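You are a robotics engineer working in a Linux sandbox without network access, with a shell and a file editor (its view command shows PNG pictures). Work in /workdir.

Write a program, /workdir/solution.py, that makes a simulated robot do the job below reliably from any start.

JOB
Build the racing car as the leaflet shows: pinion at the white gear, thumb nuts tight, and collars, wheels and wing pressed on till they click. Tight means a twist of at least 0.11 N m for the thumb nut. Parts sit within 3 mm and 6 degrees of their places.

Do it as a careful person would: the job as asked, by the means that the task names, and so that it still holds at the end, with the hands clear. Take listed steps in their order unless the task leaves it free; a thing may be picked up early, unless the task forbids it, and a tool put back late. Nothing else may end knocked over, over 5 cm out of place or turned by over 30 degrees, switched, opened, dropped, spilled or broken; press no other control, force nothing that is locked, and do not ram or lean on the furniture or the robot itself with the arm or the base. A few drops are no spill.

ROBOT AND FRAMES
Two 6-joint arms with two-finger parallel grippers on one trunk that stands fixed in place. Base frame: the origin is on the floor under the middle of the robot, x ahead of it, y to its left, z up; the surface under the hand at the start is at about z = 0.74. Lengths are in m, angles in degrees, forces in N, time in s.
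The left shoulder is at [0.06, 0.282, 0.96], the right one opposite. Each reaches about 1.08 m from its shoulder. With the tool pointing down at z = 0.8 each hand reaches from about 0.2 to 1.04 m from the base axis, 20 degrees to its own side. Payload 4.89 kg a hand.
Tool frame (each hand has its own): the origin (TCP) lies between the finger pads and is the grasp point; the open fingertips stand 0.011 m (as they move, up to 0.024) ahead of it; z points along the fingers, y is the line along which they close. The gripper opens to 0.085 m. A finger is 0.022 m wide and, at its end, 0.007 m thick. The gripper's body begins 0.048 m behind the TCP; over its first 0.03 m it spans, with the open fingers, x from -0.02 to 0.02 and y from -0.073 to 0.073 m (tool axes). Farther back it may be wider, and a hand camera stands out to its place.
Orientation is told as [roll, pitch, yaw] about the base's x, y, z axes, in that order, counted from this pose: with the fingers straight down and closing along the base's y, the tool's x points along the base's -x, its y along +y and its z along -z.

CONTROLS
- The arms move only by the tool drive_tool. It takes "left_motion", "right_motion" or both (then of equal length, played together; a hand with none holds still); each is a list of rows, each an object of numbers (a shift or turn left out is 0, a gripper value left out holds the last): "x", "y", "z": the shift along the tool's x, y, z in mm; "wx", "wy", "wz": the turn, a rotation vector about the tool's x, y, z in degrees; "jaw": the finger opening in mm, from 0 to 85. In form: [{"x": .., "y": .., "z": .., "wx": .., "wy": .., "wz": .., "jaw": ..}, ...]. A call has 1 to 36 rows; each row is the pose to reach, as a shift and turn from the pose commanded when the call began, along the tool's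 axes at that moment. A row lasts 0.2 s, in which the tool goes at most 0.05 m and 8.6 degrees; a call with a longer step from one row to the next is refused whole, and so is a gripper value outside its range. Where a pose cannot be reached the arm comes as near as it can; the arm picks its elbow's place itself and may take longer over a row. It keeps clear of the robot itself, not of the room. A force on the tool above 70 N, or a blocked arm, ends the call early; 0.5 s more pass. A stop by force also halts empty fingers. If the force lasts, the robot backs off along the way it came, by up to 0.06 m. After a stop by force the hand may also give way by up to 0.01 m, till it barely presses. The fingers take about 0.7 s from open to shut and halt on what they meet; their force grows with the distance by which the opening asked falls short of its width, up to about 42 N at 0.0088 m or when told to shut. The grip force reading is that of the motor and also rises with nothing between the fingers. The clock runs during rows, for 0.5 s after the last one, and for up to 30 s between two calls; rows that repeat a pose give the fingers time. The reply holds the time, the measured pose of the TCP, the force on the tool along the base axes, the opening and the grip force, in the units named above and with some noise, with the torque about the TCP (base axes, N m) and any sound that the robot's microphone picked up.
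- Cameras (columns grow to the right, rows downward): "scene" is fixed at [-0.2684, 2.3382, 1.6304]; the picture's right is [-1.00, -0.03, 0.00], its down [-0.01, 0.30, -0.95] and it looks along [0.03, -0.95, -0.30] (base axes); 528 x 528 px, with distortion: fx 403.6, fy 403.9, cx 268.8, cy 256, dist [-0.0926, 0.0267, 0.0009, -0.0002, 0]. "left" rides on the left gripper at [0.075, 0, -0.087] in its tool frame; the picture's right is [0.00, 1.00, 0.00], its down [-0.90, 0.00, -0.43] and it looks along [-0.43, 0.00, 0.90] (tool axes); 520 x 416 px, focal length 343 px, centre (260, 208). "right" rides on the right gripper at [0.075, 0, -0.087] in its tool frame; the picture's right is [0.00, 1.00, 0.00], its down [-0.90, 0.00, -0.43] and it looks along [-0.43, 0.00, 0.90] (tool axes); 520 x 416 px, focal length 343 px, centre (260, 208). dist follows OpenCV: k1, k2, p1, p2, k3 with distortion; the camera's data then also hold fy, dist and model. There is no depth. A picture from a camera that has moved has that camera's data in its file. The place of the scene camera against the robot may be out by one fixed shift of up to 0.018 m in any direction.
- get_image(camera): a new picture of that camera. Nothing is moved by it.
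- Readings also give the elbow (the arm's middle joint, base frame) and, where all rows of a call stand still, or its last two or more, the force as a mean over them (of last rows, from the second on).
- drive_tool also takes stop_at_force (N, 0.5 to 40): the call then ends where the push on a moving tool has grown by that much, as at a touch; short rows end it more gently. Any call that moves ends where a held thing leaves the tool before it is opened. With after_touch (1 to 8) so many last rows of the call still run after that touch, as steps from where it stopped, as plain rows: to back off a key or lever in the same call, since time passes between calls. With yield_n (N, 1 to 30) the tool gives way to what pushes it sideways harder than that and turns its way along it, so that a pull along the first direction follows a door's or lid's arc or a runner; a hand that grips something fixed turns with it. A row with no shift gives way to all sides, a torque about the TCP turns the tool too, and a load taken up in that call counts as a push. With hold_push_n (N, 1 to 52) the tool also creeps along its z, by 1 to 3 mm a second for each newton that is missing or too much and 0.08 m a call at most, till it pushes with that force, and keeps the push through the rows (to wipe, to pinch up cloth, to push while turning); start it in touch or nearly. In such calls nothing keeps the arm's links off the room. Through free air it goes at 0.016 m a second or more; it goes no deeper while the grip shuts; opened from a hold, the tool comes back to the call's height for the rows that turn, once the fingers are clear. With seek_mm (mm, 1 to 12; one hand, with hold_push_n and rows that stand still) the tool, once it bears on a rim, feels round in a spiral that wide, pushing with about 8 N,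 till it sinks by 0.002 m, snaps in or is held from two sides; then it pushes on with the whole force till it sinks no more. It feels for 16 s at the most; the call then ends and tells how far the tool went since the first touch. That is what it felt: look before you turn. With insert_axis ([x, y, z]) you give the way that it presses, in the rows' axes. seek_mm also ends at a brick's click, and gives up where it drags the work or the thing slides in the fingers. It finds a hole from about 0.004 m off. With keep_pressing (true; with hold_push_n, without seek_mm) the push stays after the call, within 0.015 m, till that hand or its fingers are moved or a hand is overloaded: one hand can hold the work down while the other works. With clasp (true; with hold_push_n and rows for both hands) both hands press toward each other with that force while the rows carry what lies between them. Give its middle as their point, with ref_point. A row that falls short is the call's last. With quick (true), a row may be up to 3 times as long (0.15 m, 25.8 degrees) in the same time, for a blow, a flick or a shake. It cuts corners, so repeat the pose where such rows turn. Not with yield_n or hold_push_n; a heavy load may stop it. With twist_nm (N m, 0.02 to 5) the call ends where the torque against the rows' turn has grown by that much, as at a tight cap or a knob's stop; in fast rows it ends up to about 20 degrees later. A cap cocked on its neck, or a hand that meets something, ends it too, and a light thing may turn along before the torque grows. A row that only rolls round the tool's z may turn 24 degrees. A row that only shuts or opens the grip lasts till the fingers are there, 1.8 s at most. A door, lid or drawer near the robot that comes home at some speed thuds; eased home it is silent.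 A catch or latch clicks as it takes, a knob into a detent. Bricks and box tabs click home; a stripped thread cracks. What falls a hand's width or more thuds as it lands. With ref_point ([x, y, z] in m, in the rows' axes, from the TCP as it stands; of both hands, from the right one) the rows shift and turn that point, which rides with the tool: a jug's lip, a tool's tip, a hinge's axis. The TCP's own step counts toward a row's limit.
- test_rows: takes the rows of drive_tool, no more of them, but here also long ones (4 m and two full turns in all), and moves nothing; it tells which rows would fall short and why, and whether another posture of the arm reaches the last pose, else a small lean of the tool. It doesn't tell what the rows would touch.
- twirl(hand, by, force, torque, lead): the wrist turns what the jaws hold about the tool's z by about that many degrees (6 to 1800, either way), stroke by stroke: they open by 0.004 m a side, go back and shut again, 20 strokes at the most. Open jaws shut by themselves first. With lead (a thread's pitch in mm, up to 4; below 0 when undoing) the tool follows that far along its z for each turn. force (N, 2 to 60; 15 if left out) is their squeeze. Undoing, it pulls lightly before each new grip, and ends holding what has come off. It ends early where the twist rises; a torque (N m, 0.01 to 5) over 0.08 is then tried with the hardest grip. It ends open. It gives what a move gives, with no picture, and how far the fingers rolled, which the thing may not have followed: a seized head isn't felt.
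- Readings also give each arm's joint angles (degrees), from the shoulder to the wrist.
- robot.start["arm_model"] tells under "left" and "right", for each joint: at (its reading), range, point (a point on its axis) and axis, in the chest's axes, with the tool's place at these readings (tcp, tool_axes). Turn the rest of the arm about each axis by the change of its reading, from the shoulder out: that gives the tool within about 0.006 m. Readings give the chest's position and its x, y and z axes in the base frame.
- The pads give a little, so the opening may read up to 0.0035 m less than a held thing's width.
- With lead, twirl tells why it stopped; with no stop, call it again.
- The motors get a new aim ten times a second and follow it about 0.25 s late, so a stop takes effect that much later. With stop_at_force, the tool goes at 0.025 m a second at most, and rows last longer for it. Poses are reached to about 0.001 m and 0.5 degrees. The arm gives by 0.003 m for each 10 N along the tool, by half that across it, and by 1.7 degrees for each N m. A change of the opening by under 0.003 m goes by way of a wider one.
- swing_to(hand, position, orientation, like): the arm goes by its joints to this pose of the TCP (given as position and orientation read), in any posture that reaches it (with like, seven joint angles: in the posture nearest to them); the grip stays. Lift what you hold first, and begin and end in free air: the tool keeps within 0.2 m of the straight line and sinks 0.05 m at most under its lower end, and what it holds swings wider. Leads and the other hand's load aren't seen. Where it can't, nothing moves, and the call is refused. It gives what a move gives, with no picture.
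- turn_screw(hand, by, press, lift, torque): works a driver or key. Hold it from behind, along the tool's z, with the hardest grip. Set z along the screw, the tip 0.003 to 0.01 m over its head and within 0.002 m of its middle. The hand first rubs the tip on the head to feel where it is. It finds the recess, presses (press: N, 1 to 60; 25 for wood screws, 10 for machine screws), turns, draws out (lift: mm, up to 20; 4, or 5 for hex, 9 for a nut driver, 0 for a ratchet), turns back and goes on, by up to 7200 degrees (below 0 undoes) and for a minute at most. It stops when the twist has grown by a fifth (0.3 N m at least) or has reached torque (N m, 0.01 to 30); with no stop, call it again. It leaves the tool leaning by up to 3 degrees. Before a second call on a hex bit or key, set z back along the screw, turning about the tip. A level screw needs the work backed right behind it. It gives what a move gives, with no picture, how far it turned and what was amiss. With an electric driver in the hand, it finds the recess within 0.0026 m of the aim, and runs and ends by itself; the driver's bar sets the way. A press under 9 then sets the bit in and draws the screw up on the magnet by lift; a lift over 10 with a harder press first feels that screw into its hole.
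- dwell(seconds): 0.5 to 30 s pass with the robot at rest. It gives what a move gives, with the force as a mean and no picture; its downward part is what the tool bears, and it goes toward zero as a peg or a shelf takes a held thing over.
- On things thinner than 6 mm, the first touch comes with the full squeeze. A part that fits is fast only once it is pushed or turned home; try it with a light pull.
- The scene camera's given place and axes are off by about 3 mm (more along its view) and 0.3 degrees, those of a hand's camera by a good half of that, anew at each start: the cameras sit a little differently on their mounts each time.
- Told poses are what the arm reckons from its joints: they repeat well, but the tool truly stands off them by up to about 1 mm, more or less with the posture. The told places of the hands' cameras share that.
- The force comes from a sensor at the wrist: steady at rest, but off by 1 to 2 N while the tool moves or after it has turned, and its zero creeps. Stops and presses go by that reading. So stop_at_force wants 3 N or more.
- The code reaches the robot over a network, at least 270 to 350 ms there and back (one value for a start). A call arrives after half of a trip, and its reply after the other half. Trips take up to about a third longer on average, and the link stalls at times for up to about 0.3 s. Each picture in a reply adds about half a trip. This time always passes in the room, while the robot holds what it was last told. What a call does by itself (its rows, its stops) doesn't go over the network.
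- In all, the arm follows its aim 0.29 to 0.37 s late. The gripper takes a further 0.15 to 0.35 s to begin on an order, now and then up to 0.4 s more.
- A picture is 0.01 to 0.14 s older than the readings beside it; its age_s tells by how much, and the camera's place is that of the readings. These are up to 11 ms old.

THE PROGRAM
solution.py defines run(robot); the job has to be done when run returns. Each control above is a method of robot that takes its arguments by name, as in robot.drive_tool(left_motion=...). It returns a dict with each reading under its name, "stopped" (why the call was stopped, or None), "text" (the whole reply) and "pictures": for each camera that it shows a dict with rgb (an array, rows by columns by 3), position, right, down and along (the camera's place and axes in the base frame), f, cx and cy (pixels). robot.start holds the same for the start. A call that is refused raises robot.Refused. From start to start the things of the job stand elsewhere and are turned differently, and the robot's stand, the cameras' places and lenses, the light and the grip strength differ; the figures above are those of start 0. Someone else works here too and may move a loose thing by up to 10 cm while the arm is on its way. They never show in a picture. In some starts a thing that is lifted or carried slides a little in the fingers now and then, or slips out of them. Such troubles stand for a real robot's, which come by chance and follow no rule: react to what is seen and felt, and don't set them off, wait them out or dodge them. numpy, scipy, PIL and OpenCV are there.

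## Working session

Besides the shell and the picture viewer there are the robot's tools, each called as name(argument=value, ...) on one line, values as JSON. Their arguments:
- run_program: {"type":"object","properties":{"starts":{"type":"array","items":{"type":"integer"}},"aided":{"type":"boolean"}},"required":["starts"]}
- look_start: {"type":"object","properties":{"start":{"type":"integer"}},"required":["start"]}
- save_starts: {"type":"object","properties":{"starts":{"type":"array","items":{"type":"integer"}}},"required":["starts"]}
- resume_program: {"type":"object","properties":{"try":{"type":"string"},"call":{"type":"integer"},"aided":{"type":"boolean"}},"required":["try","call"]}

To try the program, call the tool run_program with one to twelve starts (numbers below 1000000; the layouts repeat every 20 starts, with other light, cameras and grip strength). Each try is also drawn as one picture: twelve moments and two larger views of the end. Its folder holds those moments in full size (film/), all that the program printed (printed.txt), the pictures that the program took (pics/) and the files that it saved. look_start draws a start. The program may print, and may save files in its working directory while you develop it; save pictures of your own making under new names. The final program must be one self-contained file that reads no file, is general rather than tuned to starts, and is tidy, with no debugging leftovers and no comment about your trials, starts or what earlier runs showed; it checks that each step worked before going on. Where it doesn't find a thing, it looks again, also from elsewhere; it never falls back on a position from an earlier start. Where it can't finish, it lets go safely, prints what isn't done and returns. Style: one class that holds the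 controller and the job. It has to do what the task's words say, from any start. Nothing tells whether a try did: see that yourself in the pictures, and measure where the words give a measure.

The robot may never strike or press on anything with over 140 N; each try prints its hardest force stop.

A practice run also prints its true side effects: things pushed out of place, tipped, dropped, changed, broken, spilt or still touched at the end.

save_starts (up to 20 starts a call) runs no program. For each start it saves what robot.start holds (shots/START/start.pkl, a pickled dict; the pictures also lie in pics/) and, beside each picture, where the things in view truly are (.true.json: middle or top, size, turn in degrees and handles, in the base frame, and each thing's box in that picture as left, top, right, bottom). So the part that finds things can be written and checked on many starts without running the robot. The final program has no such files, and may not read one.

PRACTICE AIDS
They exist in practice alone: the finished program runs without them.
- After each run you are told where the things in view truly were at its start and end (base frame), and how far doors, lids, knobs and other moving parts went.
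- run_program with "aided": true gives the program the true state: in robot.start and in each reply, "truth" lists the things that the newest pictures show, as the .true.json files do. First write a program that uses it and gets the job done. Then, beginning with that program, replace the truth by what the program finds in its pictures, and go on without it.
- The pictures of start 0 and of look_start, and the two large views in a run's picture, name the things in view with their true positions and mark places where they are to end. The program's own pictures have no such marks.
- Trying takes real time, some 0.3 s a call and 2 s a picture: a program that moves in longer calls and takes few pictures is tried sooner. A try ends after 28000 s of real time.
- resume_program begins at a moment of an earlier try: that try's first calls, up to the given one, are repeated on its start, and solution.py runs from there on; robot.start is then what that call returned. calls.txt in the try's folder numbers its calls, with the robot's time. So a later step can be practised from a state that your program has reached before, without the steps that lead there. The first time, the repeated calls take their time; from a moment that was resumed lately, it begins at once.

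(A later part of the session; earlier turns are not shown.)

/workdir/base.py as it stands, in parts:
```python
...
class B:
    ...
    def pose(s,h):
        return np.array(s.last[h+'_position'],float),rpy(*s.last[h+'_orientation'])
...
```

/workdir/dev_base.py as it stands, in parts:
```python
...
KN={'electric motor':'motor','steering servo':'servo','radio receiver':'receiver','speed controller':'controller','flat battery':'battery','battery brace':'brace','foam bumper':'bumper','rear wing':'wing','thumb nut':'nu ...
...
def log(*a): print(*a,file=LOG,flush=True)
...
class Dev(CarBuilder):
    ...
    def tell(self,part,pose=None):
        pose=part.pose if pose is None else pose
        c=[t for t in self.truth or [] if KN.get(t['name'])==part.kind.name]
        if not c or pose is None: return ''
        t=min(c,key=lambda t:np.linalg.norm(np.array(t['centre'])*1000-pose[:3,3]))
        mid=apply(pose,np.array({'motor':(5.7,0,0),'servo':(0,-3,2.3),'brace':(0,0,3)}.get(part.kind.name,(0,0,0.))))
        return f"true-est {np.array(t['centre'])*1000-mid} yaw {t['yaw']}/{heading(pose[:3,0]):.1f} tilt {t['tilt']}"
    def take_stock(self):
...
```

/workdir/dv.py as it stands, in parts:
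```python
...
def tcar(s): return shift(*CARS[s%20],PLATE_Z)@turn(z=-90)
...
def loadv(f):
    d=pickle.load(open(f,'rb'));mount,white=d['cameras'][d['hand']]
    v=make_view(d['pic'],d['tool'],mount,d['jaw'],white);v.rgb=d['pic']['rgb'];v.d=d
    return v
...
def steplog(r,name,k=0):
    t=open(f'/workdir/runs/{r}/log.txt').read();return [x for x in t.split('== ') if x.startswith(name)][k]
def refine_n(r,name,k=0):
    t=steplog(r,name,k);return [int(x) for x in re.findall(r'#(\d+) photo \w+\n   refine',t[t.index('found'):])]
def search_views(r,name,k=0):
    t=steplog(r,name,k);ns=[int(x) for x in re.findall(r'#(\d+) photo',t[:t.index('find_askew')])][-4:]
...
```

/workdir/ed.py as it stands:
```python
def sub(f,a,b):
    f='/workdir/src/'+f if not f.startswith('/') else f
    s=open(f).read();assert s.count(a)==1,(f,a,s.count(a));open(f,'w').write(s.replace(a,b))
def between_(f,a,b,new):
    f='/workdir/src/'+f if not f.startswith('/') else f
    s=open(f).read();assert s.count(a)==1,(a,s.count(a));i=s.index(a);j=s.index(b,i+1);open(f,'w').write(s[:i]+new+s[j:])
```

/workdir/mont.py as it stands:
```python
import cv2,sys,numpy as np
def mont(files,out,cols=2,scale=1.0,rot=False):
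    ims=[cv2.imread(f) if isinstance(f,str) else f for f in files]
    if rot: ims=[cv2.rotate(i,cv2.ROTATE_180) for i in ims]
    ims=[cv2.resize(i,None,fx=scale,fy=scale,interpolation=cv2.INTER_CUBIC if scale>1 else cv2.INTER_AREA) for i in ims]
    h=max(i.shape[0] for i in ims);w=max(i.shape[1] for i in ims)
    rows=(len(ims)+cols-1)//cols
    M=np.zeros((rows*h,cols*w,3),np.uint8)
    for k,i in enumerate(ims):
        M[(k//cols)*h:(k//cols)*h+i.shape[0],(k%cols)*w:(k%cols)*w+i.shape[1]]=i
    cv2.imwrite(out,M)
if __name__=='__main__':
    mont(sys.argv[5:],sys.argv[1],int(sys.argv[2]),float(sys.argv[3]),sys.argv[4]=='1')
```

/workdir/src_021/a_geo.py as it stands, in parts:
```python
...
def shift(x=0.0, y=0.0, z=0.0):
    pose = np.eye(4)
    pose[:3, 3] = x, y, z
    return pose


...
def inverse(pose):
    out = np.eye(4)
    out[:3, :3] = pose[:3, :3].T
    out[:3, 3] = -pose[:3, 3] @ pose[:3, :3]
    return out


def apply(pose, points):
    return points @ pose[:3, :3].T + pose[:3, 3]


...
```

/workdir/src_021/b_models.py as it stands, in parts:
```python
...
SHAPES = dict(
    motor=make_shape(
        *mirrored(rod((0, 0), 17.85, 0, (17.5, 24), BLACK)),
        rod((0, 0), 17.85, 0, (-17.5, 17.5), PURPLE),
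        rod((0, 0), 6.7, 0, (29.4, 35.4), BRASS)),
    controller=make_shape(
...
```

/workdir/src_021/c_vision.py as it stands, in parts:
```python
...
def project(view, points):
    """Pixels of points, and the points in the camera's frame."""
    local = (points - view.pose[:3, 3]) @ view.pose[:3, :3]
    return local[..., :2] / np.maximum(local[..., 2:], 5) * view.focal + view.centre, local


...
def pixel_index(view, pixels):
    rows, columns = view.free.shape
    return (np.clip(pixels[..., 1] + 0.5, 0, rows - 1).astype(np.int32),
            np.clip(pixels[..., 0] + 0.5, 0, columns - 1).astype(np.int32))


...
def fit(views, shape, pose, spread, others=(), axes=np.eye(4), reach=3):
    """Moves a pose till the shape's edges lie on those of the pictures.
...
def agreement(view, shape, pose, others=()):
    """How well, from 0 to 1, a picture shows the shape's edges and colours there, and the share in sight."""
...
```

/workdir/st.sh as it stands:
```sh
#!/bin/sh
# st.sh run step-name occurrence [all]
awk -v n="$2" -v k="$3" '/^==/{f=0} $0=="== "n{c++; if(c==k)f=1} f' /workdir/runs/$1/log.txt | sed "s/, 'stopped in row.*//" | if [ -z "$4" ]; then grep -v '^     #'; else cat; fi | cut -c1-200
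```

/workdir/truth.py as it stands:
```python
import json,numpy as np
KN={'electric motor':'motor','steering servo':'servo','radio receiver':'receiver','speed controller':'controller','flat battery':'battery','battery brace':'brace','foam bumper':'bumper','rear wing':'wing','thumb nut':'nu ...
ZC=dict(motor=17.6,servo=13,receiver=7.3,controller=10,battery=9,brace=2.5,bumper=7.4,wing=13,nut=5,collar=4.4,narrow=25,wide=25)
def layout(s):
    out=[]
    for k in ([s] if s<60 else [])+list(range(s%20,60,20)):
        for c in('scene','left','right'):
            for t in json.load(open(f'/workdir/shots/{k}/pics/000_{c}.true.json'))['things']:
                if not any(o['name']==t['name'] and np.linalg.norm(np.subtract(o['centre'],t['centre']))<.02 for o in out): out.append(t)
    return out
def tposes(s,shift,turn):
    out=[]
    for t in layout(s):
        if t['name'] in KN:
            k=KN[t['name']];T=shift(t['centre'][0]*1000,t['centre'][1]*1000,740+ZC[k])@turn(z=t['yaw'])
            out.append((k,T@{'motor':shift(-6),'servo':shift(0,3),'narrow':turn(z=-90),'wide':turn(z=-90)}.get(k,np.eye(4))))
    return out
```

```bash
cd /workdir && python - <<'E'
from dv import *
ims=[]
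def crop(run,name,n):
    v=loadv(f'runs/{run}/v{n:03d}.pkl')
    c=[t for t in v.d['truth'] if KN.get(t['name'])==name]
    t=min(c,key=lambda t:np.linalg.norm(np.array(t['centre'])*1000-v.pose[:3,3]))
    uv,l=project(v,np.array(t['centre'])*1000);w=int(26*v.focal/l[2])
    im=cv2.resize(cv2.getRectSubPix(v.rgb[:,:,::-1].copy(),(w,w),tuple(map(float,uv))),(240,240),interpolation=cv2.INTER_CUBIC)
    cv2.putText(im,f"{t['tilt']}",(3,18),0,.6,(0,0,255),2);return im
for run,name in (('022_start172','nut'),('022_start167','collar'),('022_start162','collar'),):
    t=steplog(run,name)
    r=[int(x) for x in re.findall(r'#(\d+) photo \w+\n   refine',t)]
    h=[int(x) for x in re.findall(r'#(\d+) photo \w+\n   find_in',t)]
    ns=(r[:3]+h[:2]+h)[:5]
    ims+=[crop(run,name,n) for n in ns]
    while len(ims)%6!=5: ims.append(ims[-1]*0)
    t=steplog('022_start160',name);ims.append(crop('022_start160',name,int(re.findall(r'#(\d+) photo \w+\n   find_in',t)[0])))
mont(ims,'v/a.png',6)
E
```

```text
(no output)
```

View /workdir/v/a.png

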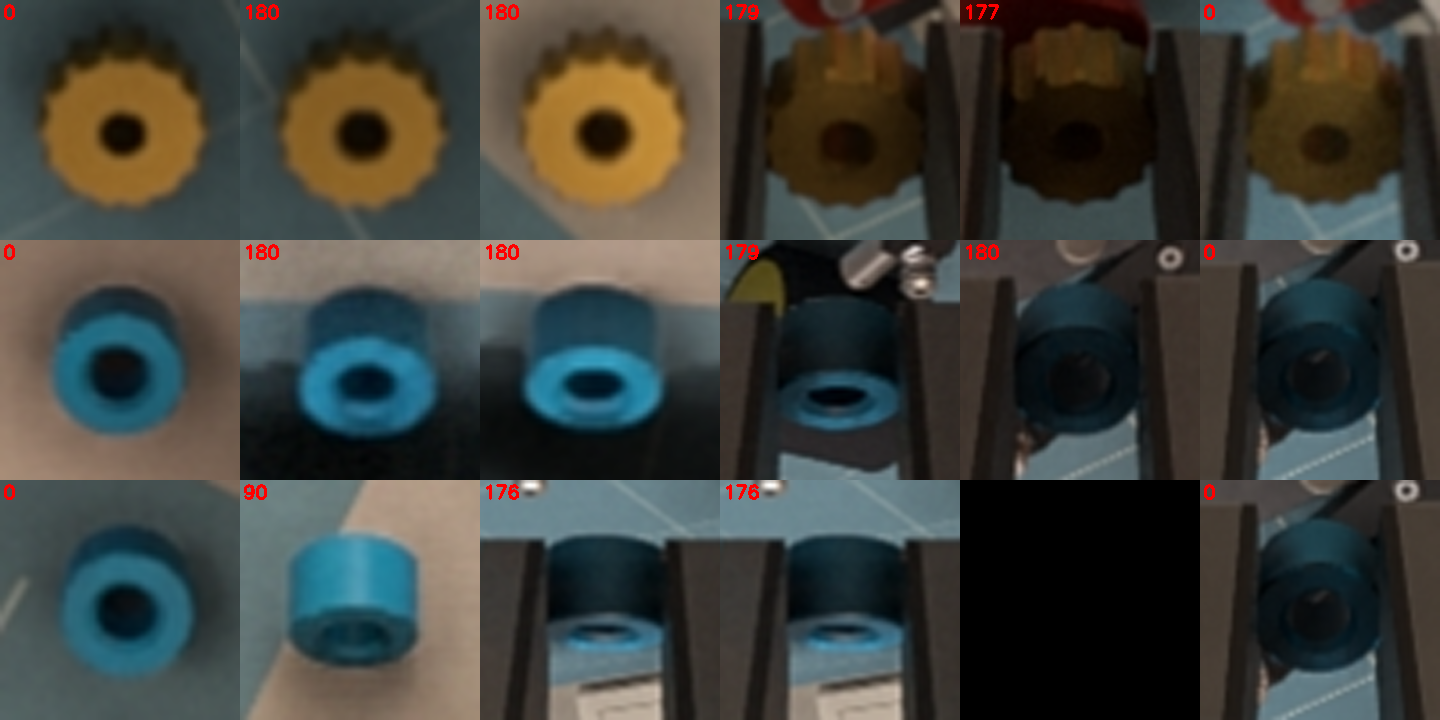

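```bash
cd /workdir && python - <<'E'
from dv import *
import collections
Z=collections.defaultdict(list)
for f in sorted(glob.glob('runs/01[48]*/log.txt')+glob.glob('runs/02[12]*/log.txt')):
    t=open(f).read()
    for blk in t.split('== ')[1:]:
        name=blk.split()[0]
        if name in('nut','collar','wing','wide','narrow'):
            for tilt,ok,off in re.findall(r'push at .*tilt (\d+)\n(?:     #.*\n)*   pushed (\w+) off \[(.*)\]',blk):
                o=[float(x) for x in off.split()]
                Z[name,int(tilt)>150,ok].append(o[2] if name in('nut','collar','wing') else -abs(o[0]))
for k,v in sorted(Z.items()): print(k,len(v),np.percentile(v,[0,2,10,50,90,98,100]))
ims=[]
for run in ('022_start167','022_start172','022_start160'):
    t=steplog(run,'bumper')
    r=[int(x) for x in re.findall(r'#(\d+) photo \w+\n   refine',t)]
    h=[int(x) for x in re.findall(r'#(\d+) photo \w+\n   find_in',t)]
    for n in (r[0],r[-1],h[0]):
        v=loadv(f'runs/{run}/v{n:03d}.pkl')
        tt=[t for t in v.d['truth'] if KN.get(t['name'])=='bumper'][0]
        uv,l=project(v,np.array(tt['centre'])*1000);w=int(100*v.focal/l[2])
        im=cv2.resize(cv2.getRectSubPix((255*(v.rgb[:,:,::-1]/255)**.7).astype(np.uint8),(w,w//2),tuple(map(float,uv))),(520,260),interpolation=cv2.INTER_CUBIC)
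        cv2.putText(im,f"{tt['tilt']}",(3,18),0,.6,(0,0,255),2);ims.append(im)
mont(ims,'v/a.png',3)
E
```

```text
('collar', False, 'False') 27 [-4.6  -4.44 -3.7  15.6  19.12 21.04 21.2 ]
('collar', False, 'True') 61 [-1.3 -1.1 -0.6  0.4  0.9  1.2  1.3]
('collar', True, 'False') 119 [-6.2  -5.96 -5.8  -5.3  -4.5  20.68 21.2 ]
('narrow', False, 'False') 4 [-16.7  -16.11 -13.76  -5.75  -3.13  -2.63  -2.5 ]
('narrow', False, 'True') 62 [-3.3  -3.1  -2.59 -1.9  -1.2  -0.84 -0.5 ]
('nut', False, 'False') 59 [ 7.7   8.08  8.86 10.   10.52 10.68 10.9 ]
('nut', False, 'True') 64 [4.6  5.15 5.7  6.2  6.77 6.9  7.  ]
('nut', True, 'False') 25 [ 8.7   8.75  8.8   9.6  10.36 12.32 14.1 ]
('nut', True, 'True') 36 [0.1  0.31 0.75 1.3  2.6  5.42 5.7 ]
('wide', False, 'False') 1 [-10.6 -10.6 -10.6 -10.6 -10.6 -10.6 -10.6]
('wide', False, 'True') 62 [-3.3  -2.36 -2.09 -1.4  -0.81 -0.6  -0.6 ]
('wing', False, 'False') 106 [-6.9  -6.49 -5.9  -5.15 10.9  11.39 11.5 ]
('wing', False, 'True') 34 [-1.1  -0.97 -0.54  0.1   0.7   1.    1.  ]Traceback (most recent call last):
  File "<stdin>", line 20, in <module>
IndexError: list index out of range
```

View /workdir/v/a.png

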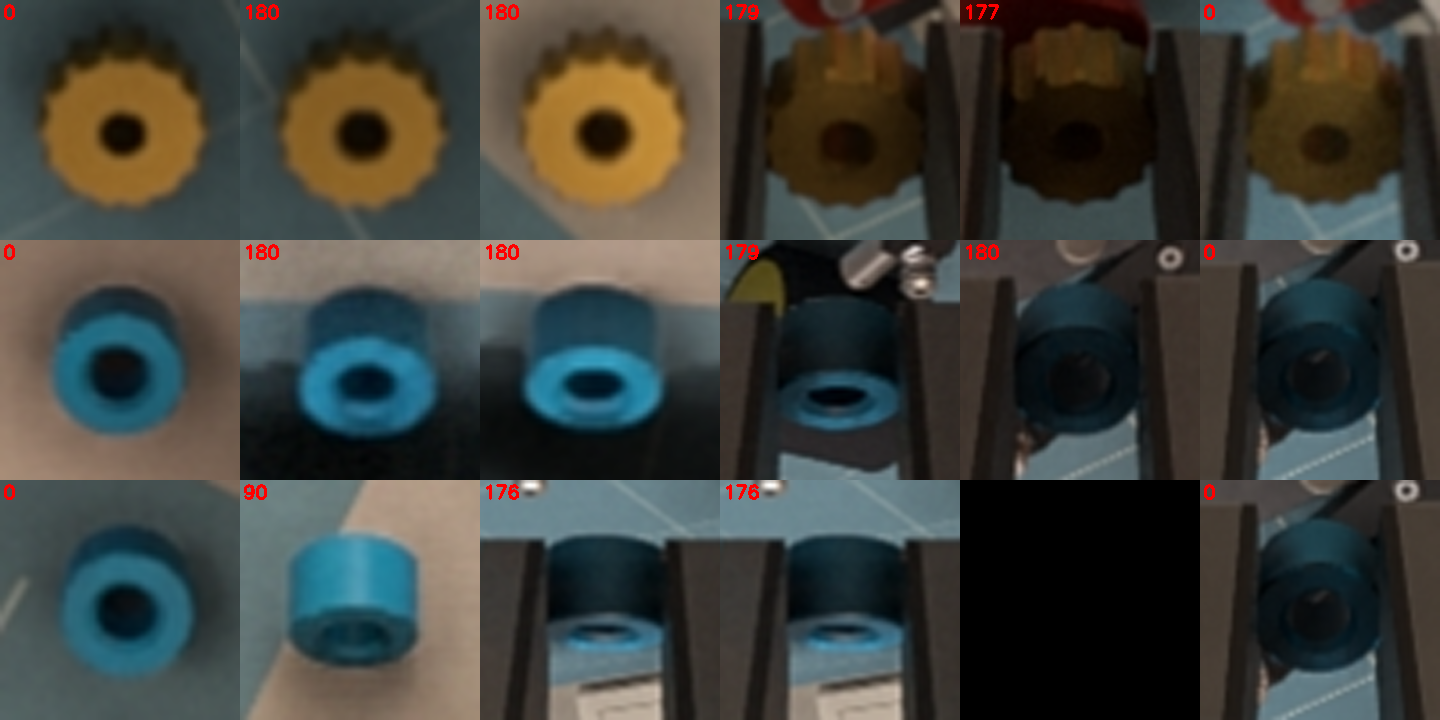

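```bash
cd /workdir && python - <<'E'
from dv import *
for f in sorted(glob.glob('runs/01[48]*/log.txt')+glob.glob('runs/02[12]*/log.txt')):
    for blk in open(f).read().split('== ')[1:]:
        if blk.startswith('collar'):
            r=[(t,o) for t,ok,o in re.findall(r'push at .*tilt (\d+)\n(?:     #.*\n)*   pushed (\w+) off \[(.*)\]',blk) if ok=='False' and int(t)<150 and float(o.split()[2])<4]
            if r: print(f,r)
ims=[]
for run in ('022_start167','022_start172'):
    t=steplog(run,'bumper')
    r=[int(x) for x in re.findall(r'#(\d+) photo \w+\n   refine',t)]
    h=[int(x) for x in re.findall(r'#(\d+) photo \w+\n   find_in',t)]
    for n in (r[0],r[-1],h[0]):
        v=loadv(f'runs/{run}/v{n:03d}.pkl')
        P=v.d['tool']@v.d['in_hand'] if v.d['in_hand'] is not None else v.d['parts'][8][1]
        uv,l=project(v,P[:3,3]);w=int(100*v.focal/l[2])
        im=cv2.resize(cv2.getRectSubPix((255*(v.rgb[:,:,::-1]/255)**.7).astype(np.uint8),(w,w//2),tuple(map(float,uv))),(520,260),interpolation=cv2.INTER_CUBIC)
        ims.append(im)
mont(ims,'v/b.png',3)
E
```

```text
runs/018_start154/log.txt [('1', '-0.1  0.1 -2.7'), ('0', '-0.3 -0.  -3.5'), ('7', '-0.  -0.5 -4.3'), ('7', ' 0.3 -0.1 -3.4'), ('6', '-0.3 -0.7 -3.7'), ('6', '-0.1 -0.6 -3.2'), ('6', '-0.2 -0.3 -3.7'), ('5', ' 0.  -0.2 -2.9'), ('5', ' 0.1 -0.1 -3.4'), ('6', ' 0.2  0.1 -2.6'), ('6', ' 0.   0.4 -3.5'), ('0', ' 0.5  1.  -3.1')]
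runs/022_start167/log.txt [('135', ' 1.4  2.4 -4.6')]
```

View /workdir/v/b.png

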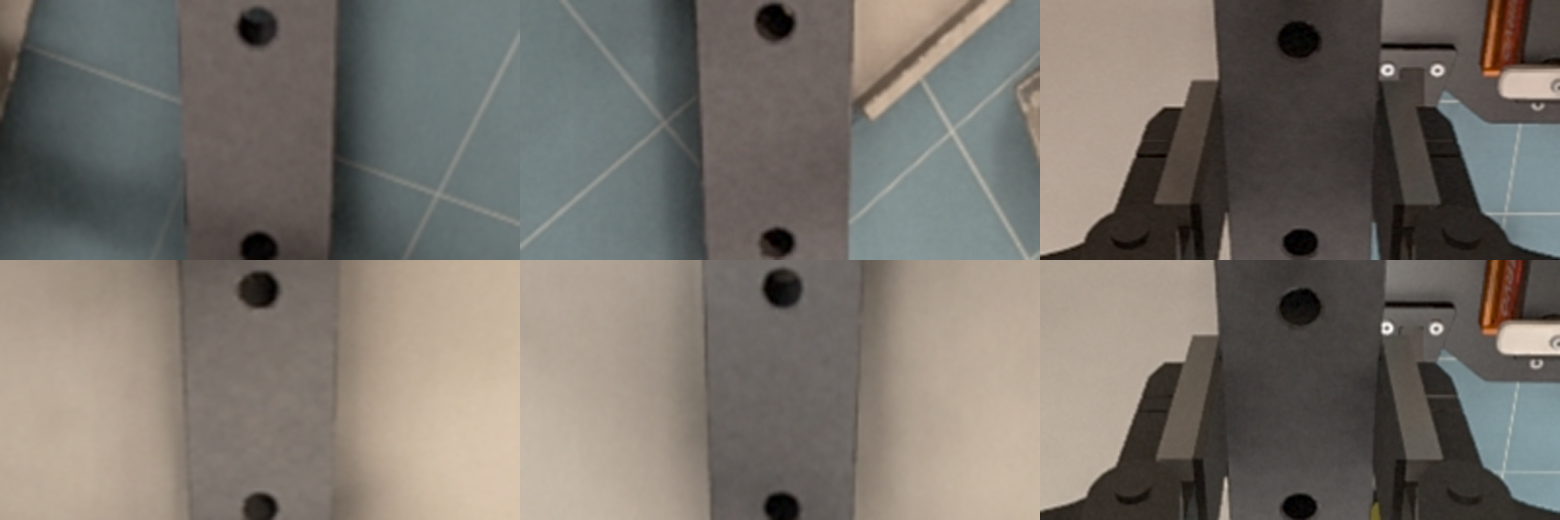

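```bash
cd /workdir && grep '^car' runs/022_start167/log.txt | cut -c1-600; ./st.sh 022_start167 nut 1 | head -4 | cut -c1-200; python - <<'E'
from dv import *
ims=[]
def crops(run,name,ns,place,size):
    for n in ns:
        v=loadv(f'runs/{run}/v{n:03d}.pkl')
        uv,l=project(v,place);w=int(size*v.focal/l[2])
        if not(0<uv[0]<520 and 0<uv[1]<416) or l[2]<0: continue
        im=cv2.resize(cv2.getRectSubPix(v.rgb[:,:,::-1].copy(),(w,w),tuple(map(float,uv))),(190,190),interpolation=cv2.INTER_CUBIC)
        cv2.putText(im,f"{n}",(3,18),0,.6,(0,0,255),2);ims.append(im)
        if name=='nut':
            P=shift(*place);print(n,np.round(agreement(v,SHAPES['nut'],fit([v],SHAPES['nut'],P,(2,2,0,0,0,0))),2),v.tints[pixel_index(v,project(v,place+[5,0,5])[0])],v.rgb[pixel_index(v,project(v,place+[5,0,5])[0])])
run='022_start167';t=steplog(run,'nut')
crops(run,'nut',[int(x) for x in re.findall(r'#(\d+) photo',open(f'runs/{run}/log.txt').read())][:8]+[int(x) for x in re.findall(r'#(\d+) photo',t)][:11],np.array([890,-227,745.]),50)
ims=ims[:16]
while len(ims)%8: ims.append(ims[0]*0)
run='022_start161';t=steplog(run,'servo');ns=[int(x) for x in re.findall(r'#(\d+) photo',t)][1:]
for n in ns:
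    tt=[x for x in pickle.load(open(f'runs/{run}/v{n:03d}.pkl','rb'))['truth'] if 'servo' in x['name']]
    if tt: p=np.array(tt[0]['centre'])*1000
print(p,apply(inverse(tcar(161)),p))
crops(run,'servo',ns,p,110)
mont(ims[:32],'v/a.png',8)
E
```

```text
car [725.6  10.3 767.8] -89.92704441651662 [('motor', [-366.0, 33.0]), ('controller', [193.0, 11.0]), ('receiver', [-291.0, -208.0]), ('servo', [-110.0, -147.0]), ('battery', [112.0, 43.0]), ('brace', [377.0, 17.0]), ('nut', [389.0, 128.0]), ('nut', False), ('bumper', [-109.0, 1.0]), ('collar', [265.0, -158.0]), ('collar', [-152.0, -279.0]), ('narrow', [-192.0, -61.0]), ('narrow', [231.0, -66.0]), ('wide', [-238.0, 76.0]), ('wide', [245.0, 82.0]), ('wing', [-233.0, 146.0])]
== nut
   find_askew []
  !! search
   found [ 235.8  162.   -19.6  -19.5 -117.   117. ] true-est [ 2.  -1.6 -3.2] yaw 162.0/71.2 tilt 0Traceback (most recent call last):
  File "<stdin>", line 13, in <module>
  File "<stdin>", line 5, in crops
  File "/workdir/dv.py", line 48, in loadv
    d=pickle.load(open(f,'rb'));mount,white=d['cameras'][d['hand']]
                                            ~~~~~~~~~~~~^^^^^^^^^^^
KeyError: 'left'
```

View /workdir/v/a.png

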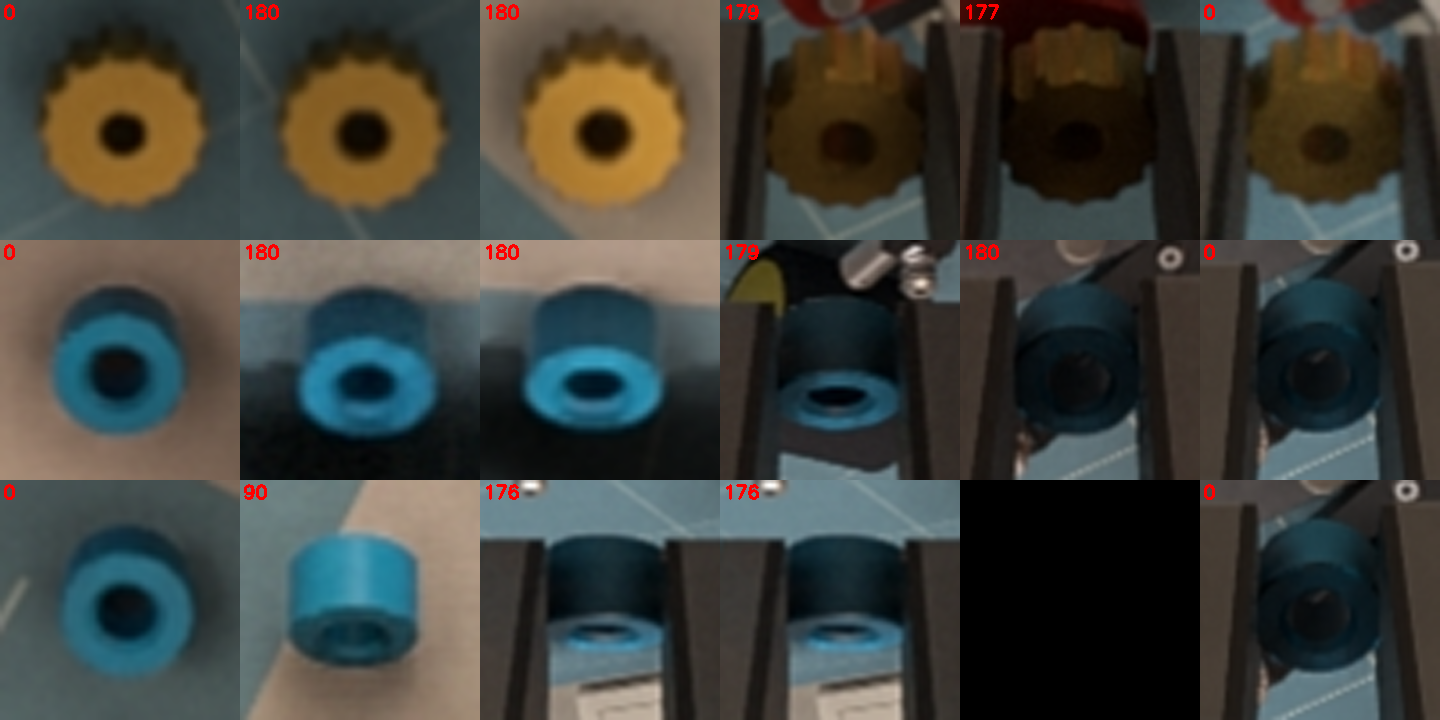

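```bash
cd /workdir && python - <<'E'
from ed import *
sub('/workdir/dv.py',"d=pickle.load(open(f,'rb'));mount,white=d['cameras'][d['hand']]","d=pickle.load(open(f,'rb'));mount,white=d['cameras'].get(d['hand']) or pickle.load(open(max(glob.glob(os.path.dirname(f)+'/v*.pkl')),'rb'))['cameras'][d['hand']]")
E
cat >> dv.py <<'E'

def nums(t): return [int(x) for x in re.findall(r'#(\d+) photo',t)]
def crop(v,place,size,label='',px=190):
    uv,l=project(v,place);w=int(size*v.focal/l[2])
    if not(0<uv[0]<520 and 0<uv[1]<416) or l[2]<0: return None
    im=cv2.resize(cv2.getRectSubPix(v.rgb[:,:,::-1].copy(),(w,w),tuple(map(float,uv))),(px,px),interpolation=cv2.INTER_CUBIC)
    cv2.putText(im,f"{label}",(3,18),0,.6,(0,0,255),2);return im
def V(run,n): return loadv(f'/workdir/runs/{run}/v{n:03d}.pkl')
E
python - <<'E'
from dv import *
ims=[]
def crops(run,name,ns,place,size):
    for n in ns:
        v=V(run,n);im=crop(v,place,size,n)
        if im is None: continue
        ims.append(im)
        if name=='nut':
            P=shift(*place);print(n,np.round(agreement(v,SHAPES['nut'],fit([v],SHAPES['nut'],P,(2,2,0,0,0,0))),2),v.tints[pixel_index(v,project(v,place+[5,0,5])[0])],v.rgb[pixel_index(v,project(v,place+[5,0,5])[0])])
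run='022_start167';t=steplog(run,'nut')
crops(run,'nut',nums(open(f'runs/{run}/log.txt').read())[:8]+nums(t)[:17],np.array([890,-227,745.]),50)
ims=ims[:16]
while len(ims)%8: ims.append(ims[0]*0)
run='022_start161';t=steplog(run,'servo');ns=nums(t)[1:]
for n in ns:
    tt=[x for x in pickle.load(open(f'runs/{run}/v{n:03d}.pkl','rb'))['truth'] if 'servo' in x['name']]
    if tt: p=np.array(tt[0]['centre'])*1000
print(p,apply(inverse(tcar(161)),p))
crops(run,'servo',ns,p,110)
mont(ims[:32],'v/a.png',8)
E
```

```text
8 [0. 0.] [ 0.11 -0.09 -1.83] [22 15 11]
11 [0.62 1.  ] [ 0.16 -0.56  0.11] [182 143  71]
13 [0.6 1. ] [ 0.18 -0.65  0.01] [170 132  62]
15 [0.5 1. ] [ 0.24 -0.9  -0.18] [123  86  22]
17 [0.56 1.  ] [ 0.18 -0.53 -0.06] [153 117  60]
299 [0.65 1.  ] [ 0.18 -0.73  0.09] [176 134  56]
302 [0.57 1.  ] [ 0.1  -0.45  0.01] [170 125  62]
304 [0.53 1.  ] [ 0.04 -0.2  -0.05] [158 123  80]
309 [0.58 1.  ] [ 0.18 -0.66  0.02] [168 130  59]
311 [0.69 1.  ] [ 0.21 -0.71  0.03] [166 124  54]
324 [0.62 1.  ] [ 0.18 -0.71  0.06] [170 131  55]
333 [0.16 1.  ] [ 0.44 -1.4  -1.28] [33 16  0]
335 [0.25 1.  ] [ 0.33 -1.65 -0.96] [52 32  0]
337 [0.11 1.  ] [ 0.21 -1.04 -1.48] [30 22  4]
346 [0.02 1.  ] [-0.   -0.42 -0.9 ] [60 56 31]
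348 [0.06 1.  ] [ 0.13 -0.61 -0.58] [84 68 31]
350 [0.05 1.  ] [ 0.06 -0.15 -0.2 ] [129 113  89]
352 [0.04 1.  ] [ 0.11 -0.57 -0.76] [71 58 26]
354 [0.01 1.  ] [-0.22  0.08 -0.49] [68 81 82]
[856. 139. 751.] [-229.   180.   -16.7]
```

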